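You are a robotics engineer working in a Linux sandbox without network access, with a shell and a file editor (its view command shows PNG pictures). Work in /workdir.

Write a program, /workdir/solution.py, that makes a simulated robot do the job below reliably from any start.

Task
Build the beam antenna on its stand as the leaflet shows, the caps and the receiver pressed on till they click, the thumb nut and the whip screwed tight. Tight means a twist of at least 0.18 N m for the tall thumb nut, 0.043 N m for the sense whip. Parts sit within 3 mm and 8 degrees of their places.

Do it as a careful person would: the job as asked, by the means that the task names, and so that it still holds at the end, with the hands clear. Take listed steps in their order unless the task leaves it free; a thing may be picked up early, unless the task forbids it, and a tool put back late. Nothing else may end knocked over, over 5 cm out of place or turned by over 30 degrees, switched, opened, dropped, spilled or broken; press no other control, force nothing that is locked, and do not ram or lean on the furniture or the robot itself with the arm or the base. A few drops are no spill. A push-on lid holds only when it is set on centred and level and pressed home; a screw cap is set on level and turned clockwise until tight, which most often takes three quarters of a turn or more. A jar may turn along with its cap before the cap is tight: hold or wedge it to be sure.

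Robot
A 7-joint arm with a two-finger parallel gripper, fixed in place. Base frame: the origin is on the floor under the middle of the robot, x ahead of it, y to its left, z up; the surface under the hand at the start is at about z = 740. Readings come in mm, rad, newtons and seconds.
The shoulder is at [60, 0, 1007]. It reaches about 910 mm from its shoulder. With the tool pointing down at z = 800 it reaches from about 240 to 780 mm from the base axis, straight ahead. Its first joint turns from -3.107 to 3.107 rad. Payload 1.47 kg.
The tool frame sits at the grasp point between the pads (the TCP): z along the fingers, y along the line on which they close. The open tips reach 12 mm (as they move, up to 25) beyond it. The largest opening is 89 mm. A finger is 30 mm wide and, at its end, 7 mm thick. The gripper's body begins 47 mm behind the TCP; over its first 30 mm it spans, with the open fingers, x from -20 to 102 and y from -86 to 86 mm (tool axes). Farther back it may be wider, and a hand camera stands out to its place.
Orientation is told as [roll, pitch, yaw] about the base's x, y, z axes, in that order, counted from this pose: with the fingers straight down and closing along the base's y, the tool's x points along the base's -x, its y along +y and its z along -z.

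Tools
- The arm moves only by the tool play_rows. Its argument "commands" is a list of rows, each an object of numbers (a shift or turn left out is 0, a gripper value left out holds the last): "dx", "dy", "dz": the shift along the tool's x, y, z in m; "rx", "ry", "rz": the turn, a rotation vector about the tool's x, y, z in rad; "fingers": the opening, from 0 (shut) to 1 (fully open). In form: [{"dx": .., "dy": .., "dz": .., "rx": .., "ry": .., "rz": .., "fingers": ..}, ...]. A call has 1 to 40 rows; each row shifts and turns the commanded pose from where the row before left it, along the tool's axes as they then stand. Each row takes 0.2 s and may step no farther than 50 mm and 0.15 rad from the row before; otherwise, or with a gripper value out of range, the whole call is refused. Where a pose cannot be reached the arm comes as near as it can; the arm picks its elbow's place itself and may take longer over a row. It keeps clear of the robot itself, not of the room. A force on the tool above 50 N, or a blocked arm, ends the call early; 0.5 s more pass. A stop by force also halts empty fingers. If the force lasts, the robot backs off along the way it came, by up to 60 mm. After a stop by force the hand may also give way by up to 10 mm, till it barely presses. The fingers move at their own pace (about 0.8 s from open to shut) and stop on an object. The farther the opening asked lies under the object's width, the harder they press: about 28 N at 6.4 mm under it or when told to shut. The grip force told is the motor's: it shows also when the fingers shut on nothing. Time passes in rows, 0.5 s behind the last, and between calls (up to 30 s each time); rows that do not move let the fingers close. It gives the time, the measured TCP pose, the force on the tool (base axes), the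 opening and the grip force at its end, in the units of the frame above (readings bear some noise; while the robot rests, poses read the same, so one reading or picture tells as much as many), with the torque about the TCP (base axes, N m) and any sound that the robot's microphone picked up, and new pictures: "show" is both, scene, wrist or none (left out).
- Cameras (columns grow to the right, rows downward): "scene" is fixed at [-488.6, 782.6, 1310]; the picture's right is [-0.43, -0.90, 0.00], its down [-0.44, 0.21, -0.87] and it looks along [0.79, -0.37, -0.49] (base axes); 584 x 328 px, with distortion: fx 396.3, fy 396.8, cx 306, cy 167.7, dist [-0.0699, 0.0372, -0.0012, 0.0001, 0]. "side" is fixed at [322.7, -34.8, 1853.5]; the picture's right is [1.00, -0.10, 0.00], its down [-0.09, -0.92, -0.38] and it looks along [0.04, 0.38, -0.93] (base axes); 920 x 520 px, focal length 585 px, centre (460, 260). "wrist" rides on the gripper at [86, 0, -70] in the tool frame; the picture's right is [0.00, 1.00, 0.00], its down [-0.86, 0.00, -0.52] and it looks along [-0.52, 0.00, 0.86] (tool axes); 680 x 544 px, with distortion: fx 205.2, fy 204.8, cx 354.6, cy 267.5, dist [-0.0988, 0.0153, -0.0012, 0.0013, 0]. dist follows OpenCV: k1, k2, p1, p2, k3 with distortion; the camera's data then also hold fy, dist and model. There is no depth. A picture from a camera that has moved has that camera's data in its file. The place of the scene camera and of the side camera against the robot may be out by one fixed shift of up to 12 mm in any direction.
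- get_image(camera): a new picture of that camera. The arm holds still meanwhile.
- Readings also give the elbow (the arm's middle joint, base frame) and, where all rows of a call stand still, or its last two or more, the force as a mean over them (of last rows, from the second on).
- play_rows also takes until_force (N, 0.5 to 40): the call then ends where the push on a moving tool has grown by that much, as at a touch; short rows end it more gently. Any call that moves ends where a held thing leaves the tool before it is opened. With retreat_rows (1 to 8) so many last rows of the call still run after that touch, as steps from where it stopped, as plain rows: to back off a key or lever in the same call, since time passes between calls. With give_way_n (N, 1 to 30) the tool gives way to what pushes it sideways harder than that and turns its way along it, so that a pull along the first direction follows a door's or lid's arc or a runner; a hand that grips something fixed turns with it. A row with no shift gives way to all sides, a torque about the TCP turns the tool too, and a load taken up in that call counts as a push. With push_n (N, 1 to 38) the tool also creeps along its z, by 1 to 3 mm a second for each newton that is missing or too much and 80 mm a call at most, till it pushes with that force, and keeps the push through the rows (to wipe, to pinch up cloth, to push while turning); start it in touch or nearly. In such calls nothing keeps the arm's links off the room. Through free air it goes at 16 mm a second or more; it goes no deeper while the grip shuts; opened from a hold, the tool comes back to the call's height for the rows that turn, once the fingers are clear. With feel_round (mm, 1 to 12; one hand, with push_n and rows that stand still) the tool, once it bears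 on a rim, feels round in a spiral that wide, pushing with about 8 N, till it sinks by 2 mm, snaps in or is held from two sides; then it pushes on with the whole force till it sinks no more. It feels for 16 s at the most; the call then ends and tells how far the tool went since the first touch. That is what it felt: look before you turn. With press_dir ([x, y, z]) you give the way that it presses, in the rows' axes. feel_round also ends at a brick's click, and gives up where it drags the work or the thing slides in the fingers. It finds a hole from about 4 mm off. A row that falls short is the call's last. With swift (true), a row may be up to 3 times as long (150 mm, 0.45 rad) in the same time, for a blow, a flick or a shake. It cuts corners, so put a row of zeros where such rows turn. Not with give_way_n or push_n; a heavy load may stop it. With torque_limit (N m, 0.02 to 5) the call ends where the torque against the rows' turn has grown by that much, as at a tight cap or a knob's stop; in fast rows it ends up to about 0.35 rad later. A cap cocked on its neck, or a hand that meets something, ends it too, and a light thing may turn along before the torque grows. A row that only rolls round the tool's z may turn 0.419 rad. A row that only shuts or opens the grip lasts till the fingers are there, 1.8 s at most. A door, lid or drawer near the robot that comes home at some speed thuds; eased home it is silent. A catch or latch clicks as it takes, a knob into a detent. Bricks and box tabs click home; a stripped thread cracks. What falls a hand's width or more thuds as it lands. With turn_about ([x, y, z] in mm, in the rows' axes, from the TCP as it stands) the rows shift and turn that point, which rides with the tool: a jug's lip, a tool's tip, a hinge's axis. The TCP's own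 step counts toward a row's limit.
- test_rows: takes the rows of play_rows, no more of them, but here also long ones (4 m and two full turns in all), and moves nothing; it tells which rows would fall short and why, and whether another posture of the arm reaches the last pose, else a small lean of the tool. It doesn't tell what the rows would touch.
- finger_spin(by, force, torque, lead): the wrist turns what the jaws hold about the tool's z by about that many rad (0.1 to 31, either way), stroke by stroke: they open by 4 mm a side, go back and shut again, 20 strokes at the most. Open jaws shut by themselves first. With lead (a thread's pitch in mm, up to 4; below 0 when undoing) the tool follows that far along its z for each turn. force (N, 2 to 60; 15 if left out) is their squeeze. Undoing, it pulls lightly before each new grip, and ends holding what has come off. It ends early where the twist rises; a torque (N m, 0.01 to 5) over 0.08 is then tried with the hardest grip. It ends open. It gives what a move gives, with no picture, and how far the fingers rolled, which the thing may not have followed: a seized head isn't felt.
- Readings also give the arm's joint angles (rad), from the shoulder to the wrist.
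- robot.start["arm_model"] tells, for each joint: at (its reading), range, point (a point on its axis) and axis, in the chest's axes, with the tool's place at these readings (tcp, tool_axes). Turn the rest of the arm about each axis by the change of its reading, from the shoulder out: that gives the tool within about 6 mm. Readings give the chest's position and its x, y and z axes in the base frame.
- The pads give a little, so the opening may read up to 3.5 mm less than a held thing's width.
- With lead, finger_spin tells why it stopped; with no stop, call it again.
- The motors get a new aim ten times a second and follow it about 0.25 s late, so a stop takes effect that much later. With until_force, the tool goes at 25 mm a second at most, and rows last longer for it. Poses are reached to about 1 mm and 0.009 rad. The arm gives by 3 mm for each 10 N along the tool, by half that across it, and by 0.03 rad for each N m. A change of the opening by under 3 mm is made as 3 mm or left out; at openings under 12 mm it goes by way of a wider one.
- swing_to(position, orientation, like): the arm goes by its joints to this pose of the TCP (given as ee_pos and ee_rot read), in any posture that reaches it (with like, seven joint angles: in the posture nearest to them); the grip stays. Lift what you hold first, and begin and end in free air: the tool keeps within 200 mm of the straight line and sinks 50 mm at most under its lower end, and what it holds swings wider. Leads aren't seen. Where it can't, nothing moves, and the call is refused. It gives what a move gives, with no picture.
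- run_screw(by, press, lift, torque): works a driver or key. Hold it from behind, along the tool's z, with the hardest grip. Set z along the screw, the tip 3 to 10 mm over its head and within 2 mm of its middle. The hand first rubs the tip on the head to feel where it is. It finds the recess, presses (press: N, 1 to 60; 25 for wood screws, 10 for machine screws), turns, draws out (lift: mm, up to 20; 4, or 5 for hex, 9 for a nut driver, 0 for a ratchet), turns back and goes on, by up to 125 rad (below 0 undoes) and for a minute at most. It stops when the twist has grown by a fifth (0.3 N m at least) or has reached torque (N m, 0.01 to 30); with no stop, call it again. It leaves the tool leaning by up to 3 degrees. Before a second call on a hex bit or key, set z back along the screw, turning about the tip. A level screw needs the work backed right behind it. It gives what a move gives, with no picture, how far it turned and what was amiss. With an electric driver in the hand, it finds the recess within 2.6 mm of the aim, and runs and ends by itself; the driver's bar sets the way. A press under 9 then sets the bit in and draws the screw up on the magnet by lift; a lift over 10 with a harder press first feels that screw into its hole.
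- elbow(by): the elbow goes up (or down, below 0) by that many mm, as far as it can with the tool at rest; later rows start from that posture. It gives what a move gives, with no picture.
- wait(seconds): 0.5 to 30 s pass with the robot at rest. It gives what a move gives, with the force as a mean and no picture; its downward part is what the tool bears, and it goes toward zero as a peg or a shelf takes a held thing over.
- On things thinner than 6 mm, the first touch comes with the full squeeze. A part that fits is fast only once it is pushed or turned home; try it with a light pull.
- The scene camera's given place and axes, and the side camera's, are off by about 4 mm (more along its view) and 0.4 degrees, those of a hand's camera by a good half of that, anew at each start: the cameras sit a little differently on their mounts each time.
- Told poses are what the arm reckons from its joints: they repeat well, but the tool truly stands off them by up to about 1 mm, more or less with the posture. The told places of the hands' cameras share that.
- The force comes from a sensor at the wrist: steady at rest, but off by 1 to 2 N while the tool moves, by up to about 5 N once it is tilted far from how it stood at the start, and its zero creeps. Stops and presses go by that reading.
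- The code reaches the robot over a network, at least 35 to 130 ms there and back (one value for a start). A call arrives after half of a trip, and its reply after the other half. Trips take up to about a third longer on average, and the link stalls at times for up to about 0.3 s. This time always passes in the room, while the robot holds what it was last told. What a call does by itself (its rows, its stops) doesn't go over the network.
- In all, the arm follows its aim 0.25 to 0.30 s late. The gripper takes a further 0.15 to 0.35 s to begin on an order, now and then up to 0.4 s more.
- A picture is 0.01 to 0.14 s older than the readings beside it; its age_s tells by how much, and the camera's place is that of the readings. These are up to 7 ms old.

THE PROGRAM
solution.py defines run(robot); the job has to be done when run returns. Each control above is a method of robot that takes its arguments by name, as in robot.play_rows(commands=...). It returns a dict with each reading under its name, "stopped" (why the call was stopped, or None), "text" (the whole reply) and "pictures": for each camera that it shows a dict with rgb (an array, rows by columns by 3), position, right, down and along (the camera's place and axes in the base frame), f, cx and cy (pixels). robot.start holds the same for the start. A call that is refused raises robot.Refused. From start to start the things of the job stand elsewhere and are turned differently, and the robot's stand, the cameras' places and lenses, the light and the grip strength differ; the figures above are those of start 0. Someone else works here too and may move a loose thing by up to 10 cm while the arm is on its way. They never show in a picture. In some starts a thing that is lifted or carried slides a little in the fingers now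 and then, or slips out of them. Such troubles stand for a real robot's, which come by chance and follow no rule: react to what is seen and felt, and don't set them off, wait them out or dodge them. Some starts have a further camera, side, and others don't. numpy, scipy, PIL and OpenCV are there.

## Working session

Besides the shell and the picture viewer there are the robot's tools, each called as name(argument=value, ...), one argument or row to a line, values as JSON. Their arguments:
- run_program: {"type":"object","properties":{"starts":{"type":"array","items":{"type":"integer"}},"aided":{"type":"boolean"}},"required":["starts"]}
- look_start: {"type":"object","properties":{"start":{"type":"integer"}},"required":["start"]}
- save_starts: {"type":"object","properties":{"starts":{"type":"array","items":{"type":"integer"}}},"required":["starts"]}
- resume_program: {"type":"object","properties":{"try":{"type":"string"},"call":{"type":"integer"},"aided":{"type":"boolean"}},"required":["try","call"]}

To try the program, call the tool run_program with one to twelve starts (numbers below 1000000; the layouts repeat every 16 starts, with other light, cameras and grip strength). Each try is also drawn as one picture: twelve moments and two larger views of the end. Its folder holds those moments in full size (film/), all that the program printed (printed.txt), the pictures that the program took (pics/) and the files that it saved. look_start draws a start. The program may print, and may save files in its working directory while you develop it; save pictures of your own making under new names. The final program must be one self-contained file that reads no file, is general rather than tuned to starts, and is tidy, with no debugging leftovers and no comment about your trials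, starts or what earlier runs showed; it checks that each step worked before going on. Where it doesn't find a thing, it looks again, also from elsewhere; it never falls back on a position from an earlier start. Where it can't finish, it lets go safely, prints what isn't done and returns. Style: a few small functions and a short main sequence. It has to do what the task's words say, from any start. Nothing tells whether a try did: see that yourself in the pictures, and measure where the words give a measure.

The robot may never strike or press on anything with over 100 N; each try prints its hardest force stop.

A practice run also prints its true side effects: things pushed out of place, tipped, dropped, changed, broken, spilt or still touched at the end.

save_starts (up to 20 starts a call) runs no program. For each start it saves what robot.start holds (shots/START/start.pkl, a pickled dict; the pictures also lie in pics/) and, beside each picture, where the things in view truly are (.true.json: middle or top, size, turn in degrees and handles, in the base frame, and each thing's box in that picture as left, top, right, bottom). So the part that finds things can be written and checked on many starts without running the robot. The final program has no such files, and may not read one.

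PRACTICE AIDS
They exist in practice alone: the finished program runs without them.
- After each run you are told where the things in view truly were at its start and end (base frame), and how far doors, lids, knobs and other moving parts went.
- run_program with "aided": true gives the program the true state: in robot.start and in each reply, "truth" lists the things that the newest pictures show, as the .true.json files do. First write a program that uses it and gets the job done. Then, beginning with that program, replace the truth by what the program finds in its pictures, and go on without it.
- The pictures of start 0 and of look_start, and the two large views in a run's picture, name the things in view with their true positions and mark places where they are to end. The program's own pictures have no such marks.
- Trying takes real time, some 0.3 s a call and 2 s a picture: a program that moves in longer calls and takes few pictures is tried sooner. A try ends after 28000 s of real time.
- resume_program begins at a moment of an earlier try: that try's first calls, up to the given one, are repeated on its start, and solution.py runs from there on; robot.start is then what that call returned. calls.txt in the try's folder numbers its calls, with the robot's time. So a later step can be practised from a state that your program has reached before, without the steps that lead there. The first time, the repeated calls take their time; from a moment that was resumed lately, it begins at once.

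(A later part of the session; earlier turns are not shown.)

```bash
cd /workdir; cat src/3_vision.py
```

```text
# ---------------------------------------------------------------- seeing

SEEN = 0.25                                 # the least match that counts as seeing a thing
LOOSE = (20, 20, 0.3, 0.003, 0.003, 1)      # how unsure the place and turn of a thing on the table are


class Camera:
    """What all pictures share: how far the camera sits off its told place, and the table's colour."""

    def __init__(self):
        self.offset, self.table = np.zeros(6), None

    def balance(self, views):
        """Takes the commonest colour in the middle of the arm's reach for the table's."""
        cells = grid((0, 0), 650, 10, TABLE).reshape(-1, 3)
        cells = cells[(abs(norm(cells[:, :2], axis=1) - 530) < 120) & (abs(bearing(cells.T) - 20) < 40)]
        pixels = [(view, view.project(cells)) for view in views]
        self.table = np.median(np.vstack([view.colours(uv[uv[:, 0] > 0, None])[:, 0] for view, uv in pixels
                                          if uv.max() > 0]), axis=0)
        for view in views:
            view.balance()


class View:
    """A picture of the wrist camera."""

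    def __init__(self, camera, reply):
        picture = reply['pictures']['wrist']
        self.camera, self.lens = camera, np.array(picture['dist'])
        axes = Rotation.from_matrix(np.c_[picture['right'], picture['down'], picture['along']]).as_matrix()
        self.told = pose(picture['position'], axes)
        self.focal, self.middle = np.array([picture['f'], picture['fy']]), np.array([picture['cx'], picture['cy']])
        solids = [Solid(b - 1.8 * Z, 0.25 if i < 6 else UNKNOWN) for i, b in enumerate(hand_boxes(reply['opening'])[:9])]
        self.hand = Thing(Kind('hand', solids), tool_pose(reply))
        self.image = picture['rgb'].astype(np.float32)
        if camera.table is not None:
            self.balance()

    def balance(self):
        """Turns the colours into multiples of the table's, whatever the exposure."""
        self.image /= self.camera.table
        small = cv2.resize(self.image, None, fx=1 / 8, fy=1 / 8, interpolation=cv2.INTER_AREA)
        gain = small.mean(2)
        plain = (np.ptp(small, axis=2) < 0.04 * gain) & (abs(gain - 1) < 0.3)
        self.image /= np.median(gain[plain]) if plain.mean() > 0.05 else 1

    @property
    def T(self):
        return self.told @ pose(self.camera.offset[:3], Rotation.from_rotvec(self.camera.offset[3:]).as_matrix())

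    def project(self, points):
        """Pixel places of points; those out of sight come out at -1."""
        c = apply(inv(self.T), points)
        x, y = (c[:, :2] / np.maximum(c[:, 2:], 1e-3)).T
        r, (k1, k2, p1, p2, k3) = x * x + y * y, self.lens
        g = 1 + r * (k1 + r * (k2 + r * k3))
        uv = np.c_[x * g + 2 * p1 * x * y + p2 * (r + 2 * x * x), y * g + p1 * (r + 2 * y * y) + 2 * p2 * x * y]
        uv = uv * self.focal + self.middle
        seen = (r < 3.6) & (uv > 6).all(1) & (uv < np.array(self.image.shape[1::-1]) * [1, 0.78] - 6).all(1)
        return np.where(seen[:, None], uv, -1)

    def colours(self, uv):
        uv = uv.astype(np.float32)
        return cv2.remap(self.image, uv[..., 0], uv[..., 1], cv2.INTER_CUBIC)

    def trace(self, points, things):
        """The colour expected in the direction of each point, and how far behind the point it lies."""
        eye = self.T[:3, 3]
        distance = norm(points - eye, axis=1)
        depth, colour = cast([*things, self.hand], eye, (points - eye) / distance[:, None])
        return colour, depth - distance


def edge_points(thing, view):
    """Points every few pixels along the edges of a thing that face the view: places, directions and weights."""
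    eye = apply(inv(thing.T), view.T[:3, 3])
    edges, faces = np.vstack([s.edges for s in thing.solids]), np.vstack([s.faces for s in thing.solids])
    facing = np.einsum('ijk,ik->ij', faces, eye - edges[:, 0]) > 0
    sharp = (faces[:, 0] * faces[:, 1]).sum(1) < 0.8
    edges = edges[(facing[:, 0] != facing[:, 1]) | (facing[:, 0] & sharp)]
    along, sight = edges[:, 1] - edges[:, 0], edges.mean(1) - eye
    length = norm(np.cross(along, sight), axis=1) / (sight ** 2).sum(1) * view.focal[0] / 2.5
    counts = np.clip(length.round(), 1, 80).astype(int)
    share, i = np.concatenate([(np.arange(n) + 0.5) / n for n in counts]), np.repeat(np.arange(len(edges)), counts)
    return apply(thing.T, edges[i, 0] + share[:, None] * along[i]), along[i] @ thing.T[:3, :3].T, (length / counts)[i]


class Outline:
    """The edge points of a thing that a view should show, with the colours on their two sides."""

    def __init__(self, thing, view, others, focus=None):
        points, along, weight = edge_points(thing, view)
        sight = points - view.T[:3, 3]
        across = np.cross(sight, along)
        across *= (norm(sight, axis=1) / view.focal[0] / (norm(across, axis=1) + 1e-9))[:, None]
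        keep = (view.project(points + 2 * across)[:, 0] > 0) & (view.project(points - 2 * across)[:, 0] > 0)
        keep &= (weight > 0.05) & (focus is None or norm(points - focus, axis=1) < 90)
        points, along, across, weight = points[keep], along[keep], across[keep], weight[keep]
        colours, behind = view.trace(np.vstack([points, points - across, points + across]), [thing, *others])
        shade = 1 - 0.35 * np.exp(-abs(behind) / 50) * (colours == 1).all(1)
        sides = (colours * shade[:, None]).reshape(3, -1, 3)[1:]
        keep = (behind[:len(points)] > -0.5) & (norm(sides[1] - sides[0], axis=1) > 0.15)
        self.view, self.points, self.sides, self.weight = view, points[keep], sides[:, keep], weight[keep]
        self.uv = view.project(self.points)
        slopes = np.dstack([view.project(self.points + 0.01 * axis) - self.uv for axis in (X, Y, Z)]) / 0.01
        normal = np.einsum('ijk,ik->ij', slopes, along[keep])[:, ::-1] * [1, -1]
        self.normal = normal / (norm(normal, axis=1) * np.sign(np.einsum('ij,ijk,ik->i', normal, slopes, across[keep])))[:, None]
        self.slope = np.einsum('ij,ijk->ik', self.normal, slopes)

    def profiles(self, steps):
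        return self.view.colours(self.uv[:, None] + np.asarray(steps)[:, None] * self.normal[:, None])

    def misses(self, reach):
        """How many pixels off each point the real edge lies, and how much that finding is worth."""
        steps = np.arange(-reach - 1.5, reach + 1.6, 0.5)
        change = self.sides[1] - self.sides[0]
        level = np.einsum('ijk,ik->ij', self.profiles(steps), change / norm(change, axis=1)[:, None])
        rise, steps = level[:, 4:] - level[:, :-4], steps[2:-2]
        k = (rise * (1 - 0.4 * (steps / (reach + 0.5)) ** 2))[:, 1:-1].argmax(1) + 1
        a, b, c = (rise[np.arange(len(k)), k + j] for j in (-1, 0, 1))
        miss = steps[k] + 0.25 * np.clip((a - c) / np.minimum(a - 2 * b + c, -1e-6), -2, 2)
        return miss, self.weight * np.clip(b / 0.3, 0, 1) * (b > 0.12 * norm(change, axis=1)) / (1 + (4 * miss / reach) ** 2)

    def agreement(self):
        """How well the colours beside each point match those expected, from about 0 to 1."""
        real = self.profiles((-1.3, 1.3)).swapaxes(0, 1)
        a, b = real[1] - real[0], self.sides[1] - self.sides[0]
        alike = np.exp(-((real.mean(0) - self.sides.mean(0)) ** 2).sum(1) / 0.5)
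        return alike * 2 * (a * b).sum(1) / (a * a + b * b).sum(1)


def outlines(thing, views, others, focus=None):
    others = [other for other in others if other is not thing]
    found = [Outline(thing, view, others, focus) for view in views]
    return [outline for outline in found if len(outline.points) > 4]


def best_views(thing, views, others):
    """The few views that show the most of a thing."""
    shown = sorted(outlines(thing, views, others), key=lambda outline: -outline.weight.sum())
    return [outline.view for outline in shown[:3] if outline.weight.sum() > 0.5 * shown[0].weight.sum()]


def equations(outline, centre, reach):
    """Normal equations for a small motion of the thing about centre, and for one of the camera on its mount."""
    miss, weight = outline.misses(reach)
    eye, g = outline.view.T, outline.slope
    J = np.c_[g, np.cross(outline.points - centre, g), -g @ eye[:3, :3], -np.cross(outline.points - eye[:3, 3], g) @ eye[:3, :3]]
    return J.T @ (J * weight[:, None]) / 0.5, J.T @ (weight * miss) / 0.5


def nudge(thing, step, centre):
    thing.T = pose(centre + step[:3], Rotation.from_rotvec(step[3:]).as_matrix()) @ pose(-centre) @ thing.T


def match(thing, views, others, focus=None):
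    """How well the views show the thing where it is thought to be, from about 0 to 1."""
    shown = outlines(thing, views, others, focus)
    return sum(o.agreement() @ o.weight for o in shown) / (sum(o.weight.sum() for o in shown) + 2)


def fit(thing, views, others, doubt=LOOSE, axes=np.eye(3), reaches=(6, 3, 2, 2), focus=None):
    """Moves the thing till its edges lie on those in the views; doubt is told along the given axes."""
    frame = np.kron(np.eye(2), axes)
    prior, moved = frame @ np.diag(np.array(doubt) ** -2.0) @ frame.T, np.zeros(6)
    for reach in reaches:
        centre = apply(thing.T, thing.solids[0].centre) if focus is None else focus
        H, g = prior, -prior @ moved
        for outline in outlines(thing, views, others, focus):
            a, b = equations(outline, centre, reach)
            H, g = H + a[:6, :6], g + b[:6]
        step = np.linalg.solve(H, g)
        nudge(thing, step, centre)
        moved += step
    return match(thing, views, others, focus)


def calibrate(views, things=(), reaches=(3, 2, 2, 2)):
    """Finds how the camera sits on its mount: from the fingers, and from things that several views show."""
    camera, n = views[0].camera, 6 * len(things)
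    prior = np.r_[np.tile(LOOSE, len(things)), 4, 4, 4, 0.004, 0.004, 0.004] ** -2.0
    moved = np.r_[np.zeros(n), camera.offset]
    for reach in reaches:
        H, g = np.diag(prior), -prior * moved
        for view in views:
            a, b = equations(Outline(view.hand, view, []), view.hand.T[:3, 3], reach)
            H[n:, n:] += a[6:, 6:] / len(views)
            g[n:] += b[6:] / len(views)
        for k, thing in enumerate(things):
            i = np.r_[6 * k:6 * k + 6, n:n + 6]
            for outline in outlines(thing, [view for view in views if apart(view.T, thing.T) < 500], things):
                a, b = equations(outline, thing.T[:3, 3], reach)
                H[np.ix_(i, i)] += a
                g[i] += b
        step = np.linalg.solve(H, g)
        moved += step
        camera.offset = moved[n:].copy()
        for k, thing in enumerate(things):
            nudge(thing, step[6 * k:6 * k + 6], thing.T[:3, 3].copy())


def likeness(picture, colour):
    """How like a colour each pixel is, from 0 to 1."""
    grey, hue = picture.mean(2), colour - colour.mean()
    tint = picture - grey[..., None]
    if norm(hue) < 0.1:
        return np.clip(1.5 * (grey - 1) / (colour.mean() - 1) - 0.4, 0, 1) * np.exp(-(norm(tint, axis=2) / 0.2) ** 2)
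    share = tint @ hue / norm(hue)
    return np.clip(1.5 * share / norm(hue), 0, 1) * np.exp(40 * (share / (norm(tint, axis=2) + 1e-6) - 1))


def template(thing, radius):
    """A thing's main colour from above, and a kernel that rewards it where it should be and faults it just around."""
    height, colours = from_above([thing], grid((0, 0), radius + 15, 3, TABLE))
    low, main = height < TABLE + 65, np.median(colours[height > TABLE], axis=0)
    body = np.uint8(low & (likeness(colours, main) > 0.5))
    gap = cv2.distanceTransform(1 - body, cv2.DIST_L2, 3)
    rim = low & (gap > np.where(height > TABLE, 0, 1.5)) & (gap < 4.5)
    return main, np.float32(body / body.sum() - rim / rim.sum())


class Map:
    """The views put together into one picture of the table from above, with the known things left out."""

    def __init__(self, views, centre, half, known):
        self.views, self.known, self.cells = views, list(known), grid(centre, half, 3, TABLE + 11)
        points, size, total, weights = self.cells.reshape(-1, 3), self.cells.shape[:2], 1e-3, 1e-3
        for view in views:
            uv, expected = view.project(points), np.ones(points.shape)
            seen = uv[:, 0] > 0
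            expected[seen], behind = view.trace(points[seen], known)
            seen[seen] = behind > 0
            colours, expected = view.colours(uv.reshape(*size, 2)), expected.reshape(*size, 3)
            colours[(expected != 1).any(2) & (norm(colours - expected, axis=2) < 0.25)] = 1
            inside = np.clip(cv2.distanceTransform(np.uint8(seen.reshape(size)), cv2.DIST_L2, 3) / 8, 0, 1) ** 4
            weight = (inside * (400 / norm(self.cells - view.T[:3, 3], axis=2)) ** 5)[..., None]
            total, weights = total + weight * colours, weights + weight
        self.picture = total / weights
        bare = (np.ptp(self.picture, axis=2) < 0.06) & (abs(self.picture.mean(2) - 1) < 0.2) & (weights[..., 0] > 0.01)
        self.on_table = cv2.blur(np.float32(bare), (61, 61)) > 0.2

    def guesses(self, kind, rest, count):
        """The likeliest places for a kind in one way of lying, each with its poses that look alike from above."""
        corners = apply(rest, Thing(kind, rest).corners)
        low = corners[corners[:, 2] < 65, :2]
        centred, radius = shift(*-(low.min(0) + low.max(0)) / 2, TABLE) @ rest, norm(np.ptp(low, axis=0)) / 2
        angles = np.linspace(0, 180, int(radius / 2.5) + 1, endpoint=False)
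        colours, kernels = zip(*[template(Thing(kind, turn(Z, a) @ centred), radius) for a in angles])
        like = likeness(self.picture, colours[0]).astype(np.float32)
        scores = [cv2.filter2D(like, -1, kernel) for kernel in kernels]
        angle, score = angles[np.argmax(scores, axis=0)], np.max(scores, axis=0) * self.on_table
        for _ in range(count):
            v, u = np.unravel_index(score.argmax(), score.shape)
            if score[v, u] > 0.15:
                support = from_above(self.known, self.cells[None, None, v, u])[0].item() - TABLE
                place = shift(*self.cells[v, u, :2], support if support < 17 else 0)
                yield score[v, u], [place @ turn(Z, angle[v, u] + 360 * k / kind.turns) @ centred for k in range(kind.turns)]
            cv2.circle(score, (int(u), int(v)), int(np.clip(radius / 4, 6, 15)), 0, -1)

    def candidates(self, kind, count):
        """Things of a kind fitted at the likeliest places, each with a rating. Upright is the likelier way to rest."""
        for way, rest in enumerate(kind.rests):
            for score, poses in self.guesses(kind, rest, count):
                things = [Thing(kind, T) for T in poses]
                views = best_views(things[0], self.views, self.known)
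                matches = [fit(thing, views, self.known, reaches=(10, 6, 3, 2)) for thing in things]
                yield max(matches) * min(score / 0.5, 1) * (0.8 if kind is CAP and way else 1), things[np.argmax(matches)]

    def find(self, kinds):
        """One thing for each entry of the list, as far as the views bear them out."""
        rated = [entry for kind in dict.fromkeys(kinds) for entry in self.candidates(kind, kinds.count(kind) + 2)]
        wanted, found = list(kinds), []
        for rating, thing in sorted(rated, key=lambda entry: -entry[0]):
            if rating > SEEN and thing.kind in wanted and not any(other.overlaps(thing) for other in self.known + found):
                wanted.remove(thing.kind)
                found.append(thing)
        return found
```

```bash
cd /workdir; cat src/4_arm.py src/5_plan.py
```

```text
# ---------------------------------------------------------------- moving

CARRY = TABLE + 135                         # how high the hand and its load travel
DOWN = turn(X, 180)                         # fingers down, camera ahead


def cloud(bodies, spacing):
    """A lattice of points that fills the bounding box of each body."""
    return np.vstack([list(product(*[np.linspace(a, b, int((b - a) / spacing) + 2) for a, b in zip(c.min(0), c.max(0))]))
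                      for c in bodies])


@lru_cache
def hand_points(opening):
    boxes = hand_boxes(opening)
    return np.vstack([cloud(boxes[:6], 5), cloud(boxes[6:], 12)])


def lifted(T, points):
    """The pose raised so that the points it carries clear the carrying height."""
    return shift(z=max(0, CARRY - apply(T, points)[:, 2].min())) @ T


class Relief:
    """How high the things stand over each 2 mm cell of the table."""

    def __init__(self, things):
        self.cells = grid((350, 100), 800, 2, TABLE)
        self.heights = {0: np.float32(self.cells[..., 2])}
        for thing in things:
            corners = apply(thing.T, thing.corners)
            v, u = self.index(corners)
            window = np.s_[v.min():v.max() + 1, u.min():u.max() + 1]
            self.heights[0][window] = np.maximum(self.heights[0][window], from_above([thing], self.cells[window])[0])

    def index(self, points):
        u, v = np.clip(((points - self.cells[0, 0])[:, :2] / 2).round().astype(int), 0, len(self.cells) - 1).T
        return v, u

    def clearance(self, points, margin):
        """How high the lowest of the points is over all that lies within the margin around it."""
        if margin not in self.heights:
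            self.heights[margin] = cv2.dilate(self.heights[0], np.ones((margin + 1, margin + 1), np.uint8))
        return (points[:, 2] - self.heights[margin][self.index(points)]).min()


class Linkage:
    """The arm's joints: where they put the tool, and how they reach a pose."""
    UPPER, FORE, CRANK, TOOL = 297.67, 351.16, 76, 246.8      # link lengths
    UPPER_BEND, ELBOW_BEND = 0.1773, 0.3998                   # angles built into the links

    def __init__(self, start):
        model, chest = start['arm_model'], pose(start['chest position'], np.transpose(start['chest axes']))
        self.at, (self.low, self.high) = np.array(model['at']), np.transpose(model['range'])
        self.pivots, self.axes = apply(chest, model['point']), model['axis'] @ chest[:3, :3].T
        self.tool = chest @ pose(model['tcp'], np.transpose(model['tool_axes']))

    def place(self, q):
        """The tool's pose and points along the forearm and wrist, for the given joint angles."""
        T, pivots = np.eye(4), []
        for pivot, axis, angle in zip(self.pivots, self.axes, np.degrees(q - self.at)):
            pivots.append(apply(T, pivot))
            T = T @ pose(pivot) @ turn(axis, angle) @ pose(-pivot)
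        return T @ self.tool, np.vstack([np.linspace(pivots[3], pivots[4], 6), pivots[6]])

    def solve(self, T, q7):
        """Joint angles, elbow up, for each roll of the tool; they hold where the returned misfit is zero."""
        R, crank = T[:3, :3], np.outer(np.cos(q7), T[:3, 0]) - np.outer(np.sin(q7), T[:3, 1])
        wrist, hinge = T[:3, 3] - self.TOOL * R[:, 2] - self.CRANK * crank - self.pivots[0], np.cross(crank, R[:, 2])
        cosine = ((wrist ** 2).sum(1) - self.UPPER ** 2 - self.FORE ** 2) / (2 * self.UPPER * self.FORE)
        q1, bend = np.arctan2(wrist[:, 1], wrist[:, 0]), np.arccos(np.clip(cosine, -1, 1))
        q2 = (np.arctan2(norm(wrist[:, :2], axis=1), wrist[:, 2]) - self.UPPER_BEND
              - np.arctan2(self.FORE * np.sin(bend), self.UPPER + self.FORE * np.cos(bend)))
        q4 = bend + self.ELBOW_BEND
        fore = np.c_[np.sin(q2 + q4) * np.cos(q1), np.sin(q2 + q4) * np.sin(q1), np.cos(q2 + q4)]
        side = np.c_[-np.sin(q1), np.cos(q1), 0 * q1]
        q5 = np.arctan2((np.cross(side, hinge) * fore).sum(1), (side * hinge).sum(1))
        q6 = np.arctan2((np.cross(fore, R[:, 2]) * hinge).sum(1), fore @ R[:, 2])
        return np.c_[q1, q2, 0 * q1, q4, q5, q6, q7], (hinge * fore).sum(1)

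    def postures(self, T, spare):
        """The joint angles that reach a pose; with spare, only those that keep well off the limits."""
        rolls, room = np.linspace(-3, 3, 61), 0.04 + 0.08 * spare
        misfit = self.solve(T, rolls)[1]
        i = np.nonzero(misfit[:-1] * misfit[1:] <= 0)[0]
        q = self.solve(T, rolls[i] + 0.1 * misfit[i] / (misfit[i] - misfit[i + 1] + 1e-12))[0]
        return q[((q > self.low + room) & (q < self.high - room)).all(1) & (q[:, 3] > self.ELBOW_BEND + 3 * room)]

    def clearance(self, q, relief, points):
        """How far the arm and the points that ride on its tool stay over the things."""
        T, forearm = self.place(q)
        return min(relief.clearance(apply(T, points), 20), relief.clearance(forearm, 50) - 55)

    def posture(self, T, relief, points, spare=True):
        """The strain and angles of the easiest posture from which the tool can come straight down to a pose."""
        options = [(0.06 * top[6] ** 2 + 0.1 * top[4] ** 2 + 0.15 / (q[3] - self.ELBOW_BEND) ** 2, top)
                   for q in self.postures(T, spare) if relief.clearance(self.place(q)[1], 50) > 72 + 16 * spare
                   for top in self.postures(lifted(T, points), spare)
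                   if abs(top - q).max() < 1.1 - 0.3 * spare and self.clearance(top, relief, points) > 10 + 10 * spare]
        return min(options, key=lambda option: option[0], default=(np.inf, None))

    def route(self, start, end, relief, points):
        """Postures to pass through, with the shoulder raised on the way as far as it takes to clear all things."""
        for lifts in sorted(product((0, 0.25, 0.5), repeat=2), key=sum):
            stops, passed = [start, start - lifts[0] * np.eye(7)[1], end - lifts[1] * np.eye(7)[1], end], []
            for a, b in zip(stops, stops[1:]):
                passed += list(np.linspace(a, b, int(np.ceil(abs(b - a)[:6].max() / 1.1 - 1e-3)) + 1)[1:])
            if all(self.clearance(q, relief, points) > 5 for a, b in zip(stops, stops[1:]) for q in np.linspace(a, b, 16)[1:]):
                return passed[:-1] + [end]
        raise Setback('there is no clear way for the arm')


class Arm:
    """The robot, with the pose it was last sent to (aim) and the pose it reads (T)."""

    def __init__(self, robot):
        self.robot, self.linkage, self.camera = robot, Linkage(robot.start), Camera()
        self.reply, self.T = robot.start, tool_pose(robot.start)
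        self.aim = self.T

    def call(self, control, **arguments):
        try:
            self.reply = getattr(self.robot, control)(**arguments)
        except self.robot.Refused as refusal:
            raise Setback(str(refusal))
        self.T = tool_pose(self.reply)
        stop = self.reply['stopped']
        if stop and 'asked' not in stop:
            self.aim = self.T
            raise Setback(stop)

    def told(self, words):
        return words in self.reply['text']

    def move(self, T, step=30, touch=None):
        """Goes straight to a pose, or till it feels the force of touch; tells whether it felt that."""
        start, way, spin = self.aim, T[:3, 3] - self.aim[:3, 3], twist(self.aim, T)
        n = int(np.clip(np.ceil(max(norm(way) / step, norm(spin) / 0.1)), 1, 40))
        axes = [start[:3, :3] @ Rotation.from_rotvec(spin * i / n).as_matrix() for i in range(n)]
        rows = [dict(zip(('dx', 'dy', 'dz', 'rx', 'ry', 'rz'), (np.r_[way @ R / 1000, spin] / n).tolist())) for R in axes]
        self.call('play_rows', commands=rows, **({'until_force': touch} if touch else {}))
        felt = bool(self.reply['stopped'])
        self.aim = pose(way * ((self.T - T)[:3, 3] @ way) / (way @ way)) @ T if felt else T
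        return felt

    def lower(self, T, step, touch):
        """Goes down to a pose by touch, trying on once if it is stopped well short; tells how far short it stays."""
        if self.move(T, step, touch) and self.T[2, 3] - T[2, 3] > 5:
            self.move(T, 2, touch)
        return self.T[2, 3] - T[2, 3]

    def rise(self, points):
        if apart(lifted(self.aim, points), self.aim) > 1:
            self.move(lifted(self.aim, points))

    def travel(self, T, relief, points):
        """Goes up to the carrying height, and along at that height till it is over a pose."""
        self.rise(points)
        end = self.linkage.posture(T, relief, points, spare=False)[1]
        if end is None:
            raise Setback('a place is out of reach')
        for q in self.linkage.route(np.array(self.reply['joint angles']), end, relief, points):
            goal = lifted(T, points) if q is end else self.linkage.place(q)[0]
            angles = Rotation.from_matrix(goal[:3, :3] * [-1, 1, -1]).as_euler('xyz')
            self.call('swing_to', position=goal[:3, 3].tolist(), orientation=angles.tolist(), like=q.tolist())
            self.aim = goal

    def open(self, width):
        self.call('play_rows', commands=[{'fingers': min(width / 89, 1)}])

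    def holds(self, width):
        return -3.5 < self.reply['opening'] - width < 2.5 and self.reply['finger_force'] > 8

    def look(self):
        self.call('play_rows', commands=[{}], show='wrist')
        return View(self.camera, self.reply)

# ---------------------------------------------------------------- planning

SLACK = 14                                  # how much wider than a part the fingers open to take it


@dataclass
class Plan:
    grip: np.ndarray        # the tool's pose in the part's frame
    width: float
    target: np.ndarray      # where the part is to go


def grips(part, target, mounting):
    """Ways to hold a part that leave the hand upright enough at the target, each with its awkwardness."""
    kind = part.kind
    holds = [(0, *hold) for hold in kind.holds] + [(1.5, *hold) for hold in kind.corner_holds if not mounting]
    for (weakness, point, axis, width), sign, pitch in product(holds, (1, -1), np.arange(-75, 76, 7.5)):
        across = sign * part.T[:3, :3] @ axis
        ahead = np.cross(Z, across)
        if abs(across[2]) < 0.15:
            level = pose(apply(part.T, point), np.c_[ahead / norm(ahead), across, np.cross(ahead / norm(ahead), across)])
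            grip = inv(part.T) @ level @ turn(Y, pitch)
            tilt = np.degrees(np.arccos(np.clip(-target[2] @ grip[:, 2], -1, 1)))
            if tilt < 4 + (kind.lean if mounting else 62):
                yield weakness + (pitch / 45) ** 2 + (tilt / 45) ** 2, grip, width


def best_pads(part, grip, width, target, relief, mounting):
    """Slides the pads over the hold till the fingers touch nothing at either end; gives the cost and that grip."""
    best, points = (np.inf, None), np.vstack([hand_points(width + SLACK), hand_points(width + 3)])
    for side, depth in product((0, 4, -4, 8, -8, 11.5, -11.5), (8, 6.5, 5, 3)):
        slid, cost = grip @ shift(side, 0, depth - fingertip(width)), (side / 10) ** 2 + ((8 - depth) / 6) ** 2
        if cost < min(best[0], 0.65 if mounting else np.inf):
            hand = apply(part.T @ slid, points)
            gap = relief.clearance(hand, 2)
            if gap > 1 and relief.clearance(apply(target @ slid, hand_points(width + 8)), 0) > 1:
                cost += 0.4 * max(2.9 - gap, 0) + 0.6 * (relief.clearance(hand, 6) < 1)
                if cost < best[0] and not part.touches(hand[hand[:, 2] < part.T[2, 3] + 40], 0.8):
                    best = cost, slid
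    return best


def plan_move(arm, part, targets, relief, mounting=False):
    """The best way to take a part and bring it to one of the targets, which differ only in their heading."""
    def strain(T, width):
        return arm.linkage.posture(T @ shift(z=5 - fingertip(width)), relief, hand_points(width + SLACK))[0]

    options = [(cost + 0.2 * norm(twist(arm.T, part.T @ grip)), grip, width)
               for cost, grip, width in grips(part, targets[0], mounting)]
    least, best = np.inf, None
    for cost, grip, width in sorted(options, key=lambda option: option[0]):
        if cost + 0.1 < least and (cost := cost + strain(part.T @ grip, width)) < least:
            strains = [strain(target @ grip, width) for target in targets]
            for i in np.argsort(strains)[:3]:
                if cost + strains[i] < least:
                    extra, slid = best_pads(part, grip, width, targets[i], relief, mounting)
                    if cost + strains[i] + extra < least:
                        least, best = cost + strains[i] + extra, Plan(slid, width, targets[i])
    return best


def seatings(kind, seat):
    """The poses in which a part may sit on its seat."""
    return [seat @ turn(Z, a) for a in range(0, 360, 30 if kind.round else 180 if kind in ELEMENTS else 360)]


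def free_spots(part, things, taken):
    """Roomy places on the table between the things, best first."""
    cells = taken.cells[..., :2]
    v, u = taken.index(np.array([thing.T[:3, 3] for thing in things if thing.kind is not ROBOT]))
    table = cv2.fillConvexPoly(np.zeros(cells.shape[:2], np.uint8), cv2.convexHull(np.int32(np.c_[u, v])), 1)
    room = 2 * cv2.distanceTransform(np.uint8(taken.heights[0] == TABLE), cv2.DIST_L2, 3)
    worth = 200 + np.minimum(room, 75) - ((norm(cells, axis=2) - 500) / 40) ** 2 - norm(cells - part.T[:2, 3], axis=2) / 40
    worth *= cv2.erode(table, np.ones((9, 9))) * (room > 32)
    for _ in range(10):
        v, u = np.unravel_index(worth.argmax(), worth.shape)
        if worth[v, u] > 0:
            yield pose(taken.cells[v, u])
        cv2.circle(worth, (int(u), int(v)), 25, 0, -1)


def plan_staging(arm, part, things, taken, rest, suits):
    """Poses on one free spot, resting in the given way, that suit what comes next and that the part can be put in."""
    relief = Relief([thing for thing in things if thing is not part])
    body = cloud([solid.corners for solid in part.solids], 8)
    for spot in free_spots(part, things, taken):
        poses = [spot @ turn(Z, a) @ rest for a in range(0, 360, 30)]
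        poses = [T for T in poses if taken.clearance(apply(T, body) * [1, 1, 0] + TABLE * Z, 20) == 0]
        if poses and plan_move(arm, part, poses, relief):
            if part.kind.round and rest[2, 2] == 1:
                poses = poses if suits(poses[0]) else []
            else:
                poses = [T for T in poses if suits(T)]
            if poses and plan_move(arm, part, poses, relief):
                return poses
    return None


def plan_squeeze(arm, antenna, others):
    """A nearly level pose with one finger over the receiver and one under the boom, and the pose to come in from."""
    around, relief, hand = Relief(others), Relief([antenna, *others]), hand_points(72)
    for yaw, dip in product((10, 18, 25), (12, 16, 20)):
        T = antenna.T @ shift(SOCKET + 13, 0, 77) @ turn(Z, -yaw) @ turn(X, -90 - dip) @ turn(Z, 180) @ shift(z=-fingertip(56))
        before = T @ shift(z=-50)
        if (min(around.clearance(apply(T, hand), 6), relief.clearance(apply(before, hand), 6)) > 3
                and np.isfinite(arm.linkage.posture(before, relief, hand)[0])):
            return T, before
    raise Setback('there is no room to press the receiver on')
```

```bash
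cd /workdir; cat src/6_job.py
```

```text
# ---------------------------------------------------------------- the job

HOVER = 45                                      # how high over its grip the hand takes a last look at a part
NEARLY = (3, 3, 0.4, 0.003, 0.003, 0.02)        # how unsure the pose of the antenna is, once it has been seen
IN_HAND = (1, 0.5, 2, 0.005, 0.04, 0.005)       # how unsure the pose of a held part is, along the tool's axes
SEARCH = [(0, 0)] + [turn(Z, a + 20 * r)[:2, 0] * r for r, n in ((1.3, 4), (2.6, 8)) for a in range(0, 360, 360 // n)]


class Job:
    """What is known of the table, what is in the hand, and what is still to do."""

    def __init__(self, robot):
        self.arm, self.steps = Arm(robot), list(STEPS)
        self.things = [Thing(ROBOT, pose(self.arm.linkage.pivots[0] * [1, 1, 0] + TABLE * Z))]
        self.antenna = self.held = self.plan = self.taken_from = None
        self.rounds = 0

    def besides(self, *things):
        return [thing for thing in self.things if thing not in things]

    def missing(self):
        kinds = [STAND, LEAFLET, HOLDER] + [kind for kind, _ in self.steps]
        for thing in self.things[1:]:
            kinds.remove(thing.kind)
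        return kinds

    def pairs(self):
        """The known parts in the order of their steps, each with its seat."""
        pairs = {}
        for kind, seat in self.steps:
            parts = [thing for thing in self.besides(*pairs) if thing.kind is kind]
            if parts:
                pairs[min(parts, key=lambda part: apart(part.T, self.antenna.T @ seat))] = seat
        return list(pairs.items())

    def built(self, count):
        """The antenna as it will be after so many more steps."""
        antenna = Thing(STAND, self.antenna.T)
        antenna.add(self.antenna.solids[len(STAND.solids):])
        antenna.add([solid.moved(seat) for kind, seat in self.steps[:count] for solid in kind.solids])
        return antenna

    def load(self):
        """Points that fill the hand and what it holds, in the tool frame."""
        points = hand_points(round(self.arm.reply['opening']))
        if self.held is None:
            return points
        return np.vstack([points, apply(inv(self.plan.grip), cloud([solid.corners for solid in self.held.solids], 12))])

    def travel(self, T):
        self.arm.travel(T, Relief(self.besides(self.held)), self.load())


def look_round(job):
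    """Pictures of the whole table from above; each round takes them from other places."""
    job.rounds += 1
    job.arm.open(89)
    views = []
    for heading in np.arange(-60, 81, 35) + (0, 17, -12)[(job.rounds - 1) % 3]:
        out, pitch = (480, 20) if job.rounds % 2 else (440, 12)
        job.travel(job.things[0].T @ turn(Z, heading) @ shift(out, 0, 275) @ DOWN @ turn(Y, pitch))
        views.append(job.arm.look())
    if job.arm.camera.table is None:
        job.arm.camera.balance(views)
        calibrate(views, reaches=(12, 8, 4, 2))
    return views


def find_missing(job, views):
    for large in (True, False):
        kinds = [kind for kind in job.missing() if (kind in (STAND, LEAFLET, HOLDER, BOOM)) == large]
        if kinds:
            job.things += Map(views, (400, 100), 800, job.things).find(kinds)


def study_stand(job, views):
    """Looks at the stand from close by, which gives its heading and calibrates the camera."""
    stand = next((thing for thing in job.things if thing.kind is STAND), None)
    if stand is None:
        raise Setback('the stand is not to be seen')
    outward, near = pose(stand.T[:3, 3]) @ turn(Z, bearing(stand.T[:3, 3])), []
    for heading in (80, 0, -80):
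        job.travel(outward @ shift(-20, 0, 150) @ turn(Z, heading) @ DOWN)
        near.append(job.arm.look())
    guesses = [Thing(STAND, outward @ turn(Z, a)) for a in range(-150, -29, 15)]
    stand.T = max(guesses, key=lambda guess: fit(guess, near, job.besides(stand))).T
    calibrate(views + near, [thing for thing in job.things if thing.kind in (STAND, BOOM, *ELEMENTS)])
    for thing in job.things[1:]:
        fit(thing, best_views(thing, views + near, job.things), job.things, reaches=(3, 2))
    job.antenna = stand


def over_seat(job, views):
    """The part of the present step where it rests on or in its seat, if the views show it there."""
    kind, seat = job.steps[0]
    parts = [Thing(kind, job.antenna.T @ shift(z=height) @ seat) for height in np.arange(0, kind.entry, 6)]
    views = best_views(parts[0], views, job.things)
    ratings = [fit(part, views, job.things, (1, 1, 3, 0.02, 0.02, 0.02), reaches=(3, 2, 2)) for part in parts]
    return [parts[np.argmax(ratings)]] if max(ratings) > 0.4 else []


def survey(job):
    """Finds all things anew, with a second round of pictures if some are missing."""
    views = look_round(job)
    job.things = [thing for thing in job.things if thing.kind in (ROBOT, LEAFLET) or thing is job.antenna]
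    if job.antenna:
        fit(job.antenna, best_views(job.antenna, views, job.things), job.things, reaches=(12, 8, 4, 2))
        job.things += over_seat(job, views)
    find_missing(job, views)
    if job.missing():
        views += look_round(job)
        find_missing(job, views)
    if job.antenna is None:
        study_stand(job, views)


def locate(job, part):
    """Finds a part again from close by, also if it has been moved."""
    view, others = job.arm.look(), job.besides(part)
    found = [(fit(part, [view], others) + 0.05, part)]
    found += [(rating, thing) for rating, thing in Map([view], part.T[:3, 3], 160, others).candidates(part.kind, 2)
              if not any(other.overlaps(thing) for other in others)]
    rating, best = max(found, key=lambda entry: entry[0])
    if rating < SEEN + 0.05:
        raise Setback(f'the {part.kind.name} is not where it was')
    part.T = best.T


def grasp(job, part, targets, mounting=False):
    """Shuts the fingers on a part in a way that suits one of the targets."""
    arm, relief = job.arm, Relief(job.besides(part))
    for look in range(5):
        plan = plan_move(arm, part, targets, relief, mounting)
        if plan is None:
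            raise Setback(f'there is no way to take the {part.kind.name}')
        above = shift(z=HOVER) @ part.T @ plan.grip
        if look and apart(above, arm.aim) < 15 and norm(twist(arm.aim, above)) < 0.3:
            break
        arm.rise(job.load())
        arm.open(plan.width + SLACK)
        job.travel(part.T @ plan.grip)
        arm.move(above)
        locate(job, part)
    else:
        raise Setback(f'the {part.kind.name} does not stay put')
    arm.move(above)
    short = arm.lower(part.T @ plan.grip, 5, 4)
    if short > 4:
        raise Setback(f'something is in the way of the {part.kind.name}')
    if arm.reply['stopped']:
        arm.move(shift(z=1) @ arm.aim)
    arm.open(0)
    if not arm.holds(plan.width):
        arm.open(plan.width + SLACK)
        raise Setback(f'the fingers missed the {part.kind.name}')
    offset = inv(part.T @ plan.grip) @ arm.T
    plan.grip = plan.grip @ shift(offset[0, 3], 0, offset[2, 3])
    job.held, job.plan, job.taken_from = part, plan, arm.aim


def carry(job, height):
    """Brings the held part to a height over its target, and sees there how it sits in the fingers."""
    arm, part, plan = job.arm, job.held, job.plan
    job.travel(plan.target @ plan.grip)
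    arm.move(shift(z=height + 12) @ plan.target @ plan.grip)
    view = arm.look()
    part.T = arm.T @ inv(plan.grip)
    if not arm.holds(plan.width) or fit(part, [view], job.things, IN_HAND, arm.T[:3, :3], (10, 6, 3, 2, 2)) < SEEN:
        raise Setback(f'the {part.kind.name} does not sit right in the fingers')
    plan.grip = inv(part.T) @ arm.T
    return view


def release(job, slack):
    job.arm.open(job.plan.width + slack)
    job.held = None
    job.arm.move(shift(z=HOVER) @ job.arm.aim)


def restage(job, part, poses):
    """Moves a part to one of the given poses on the table."""
    grasp(job, part, poses)
    carry(job, 0)
    if job.arm.lower(shift(z=-2) @ job.plan.target @ job.plan.grip, 2, 3) > 6:
        raise Setback(f'the {part.kind.name} met something on its way down')
    part.T = job.plan.target
    release(job, SLACK)


def make_ready(job, part, seat, others):
    """Moves and turns a part on the table till it can go straight to its seat among the others; tells whether it can."""
    arm, kind, later = job.arm, part.kind, Relief(others)

    def mountable(T):
        return plan_move(arm, Thing(kind, T), seatings(kind, job.antenna.T @ seat), later, mounting=True)

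    def raisable(T):
        return plan_move(arm, Thing(kind, T), seatings(kind, shift(*T[:2, 3], TABLE)), later)

    for _ in range(3):
        if mountable(part.T):
            return True
        finished = job.built(len(job.steps))
        finished.add([ELBOW_ROOM])
        taken = Relief([finished, *job.besides(part)])
        ways = [(rest, mountable) for rest in sorted(kind.rests, key=lambda rest: -rest[2, :3] @ part.T[2, :3])]
        ways = [(kind.rests[0], mountable), (kind.rests[1], raisable)] if kind.round else ways
        poses = next(filter(None, (plan_staging(arm, part, job.things, taken, *way) for way in ways)), None)
        if poses is None:
            break
        restage(job, part, poses)
    return False


def lay_out(job):
    """Stands the screws up and moves the parts that the antenna would cover or that lie too far off."""
    pairs = job.pairs()
    for i, (part, seat) in enumerate(pairs):
        make_ready(job, part, seat, [job.built(i), *job.besides(job.antenna, *dict(pairs[:i + 1]))])


def insert(job):
    """Lines the held part up over its seat and lowers it, feeling around till it finds its way in."""
    arm, plan, kind = job.arm, job.plan, job.held.kind
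    view, seat = carry(job, kind.entry), inv(job.antenna.T) @ plan.target
    if fit(job.antenna, [view], job.things, NEARLY, focus=plan.target[:3, 3]) < SEEN:
        raise Setback('the antenna is not where it was')
    for offset in SEARCH:
        goal = shift(*offset) @ job.antenna.T @ seat @ plan.grip
        over = shift(z=kind.entry + 2.5) @ goal
        arm.move(over)
        error = (over - arm.T)[:2, 3]
        arm.lower(shift(*error / 2, kind.bears - 1) @ goal, 2, 4)
        if arm.T[2, 3] - goal[2, 3] < kind.astray:
            return
        arm.move(over)
    raise Setback(f'the {kind.name} does not go on')


def press(job, seat):
    """Pushes a cap down till it clicks, leaning towards the stand so that the antenna does not tip."""
    arm, start = job.arm, job.arm.aim
    inward = -0.4 * np.sign(seat[0, 3]) * np.clip((abs(seat[0, 3]) - 70) / 100, 0, 1)
    for _ in range(20):
        arm.move(pose(job.antenna.T[:3, :3] @ (inward, -0.25, -0.7)) @ arm.aim)
        if arm.told('snap') or arm.reply['force'][2] > 20 or arm.T[2, 3] < start[2, 3] - 7:
            break
    clicked = arm.told('snap') or arm.reply['force'][2] > 20
    arm.move(shift(z=-1) @ start, 3)
    if not clicked:
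        raise Setback('the cap did not click')


def screw(job, torque):
    """Turns the held part clockwise till the twist has twice in a row risen to the torque."""
    arm, axis, stops = job.arm, job.arm.aim, 0
    for _ in range(10):
        arm.call('finger_spin', by=9.0, force=22, torque=torque, lead=1.0)
        arm.aim = arm.T
        stops = stops + 1 if arm.told('torque asked') else 0
        if stops == 2:
            return
        arm.move(shift(z=arm.T[2, 3] - axis[2, 3]) @ axis @ turn(Z, bearing((inv(axis) @ arm.T)[:, 0])))
    raise Setback('the thread does not tighten')


def squeeze(job, receiver):
    """Presses the receiver into its socket between the fingers, as a push from above would tip the stand."""
    arm = job.arm
    T, before = plan_squeeze(arm, job.antenna, job.besides(job.antenna, receiver))
    arm.rise(job.load())
    arm.open(72)
    job.travel(before)
    arm.move(before, 20)
    if arm.move(T, 4, 4) and arm.move(T, 2, 4):
        arm.move(before, 10)
        raise Setback('the fingers do not get round the receiver')
    arm.open(0)
    clicked = arm.told('snap') or 53 < arm.reply['opening'] < 56
    arm.open(72)
    arm.move(before, 10)
    if not clicked:
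        raise Setback('the receiver did not click')


def inspect(job, part, seat):
    """Checks by sight that the part sits on its seat, and where the antenna now stands."""
    view = job.arm.look()
    fit(job.antenna, [view], job.things, reaches=(10, 6, 3, 2))
    part.T = job.antenna.T @ seat
    rating = fit(part, [view], job.things, (1, 1, 5, 0.02, 0.02, 0.02))
    if rating < SEEN or apart(part.T, job.antenna.T @ seat) > 4:
        raise Setback(f'the {part.kind.name} does not sit on its seat')


def mount_next(job):
    kind, seat = job.steps[0]
    if kind in job.missing() and not any(thing.kind is kind for thing in job.things):
        raise Setback(f'the {kind.name} is not to be seen')
    part = job.pairs()[0][0]
    entered = apart(part.T, job.antenna.T @ seat) < kind.astray
    if not entered and not make_ready(job, part, seat, job.besides(part)):
        raise Setback(f'there is no way to take the {kind.name}')
    grasp(job, part, seatings(kind, job.antenna.T @ seat), mounting=True)
    if not entered:
        insert(job)
    job.taken_from, part.T = None, job.antenna.T @ seat
    if kind is CAP:
        press(job, seat)
    if kind in (NUT, WHIP):
        screw(job, 0.25 if kind is NUT else 0.075)
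    release(job, 8)
    inspect(job, part, seat)
    if kind is RECEIVER:
        squeeze(job, part)
    job.things.remove(part)
    job.antenna.add([solid.moved(seat) for solid in kind.solids])
    job.steps.pop(0)


def let_go(job):
    """Puts what is held back where it was taken from, unless it is on its seat, and lifts the hand clear."""
    arm = job.arm
    if job.held and job.taken_from is not None and arm.holds(job.plan.width):
        job.travel(job.taken_from)
        arm.lower(job.taken_from, 4, 3)
    if job.held:
        release(job, 8)
    arm.rise(job.load())


def persist(job, action, tries=5):
    """Does an action; after a setback it lets go, looks over the table again and starts the action anew."""
    for attempt in range(tries):
        try:
            if attempt or job.antenna is None:
                let_go(job)
                survey(job)
            return action(job)
        except Setback as setback:
            print('Setback:', setback)
    raise Setback('too many setbacks')


def run(robot):
    job = Job(robot)
    try:
        persist(job, lay_out)
        while job.steps:
            persist(job, mount_next)
        print('The antenna is built.')
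    except Setback:
        print('Not mounted:', ', '.join(kind.name for kind, _ in job.steps))
    try:
        let_go(job)
        job.arm.move(shift(z=60) @ job.arm.aim)
    except Setback as setback:
        print('The hand could not be drawn back:', setback)
```

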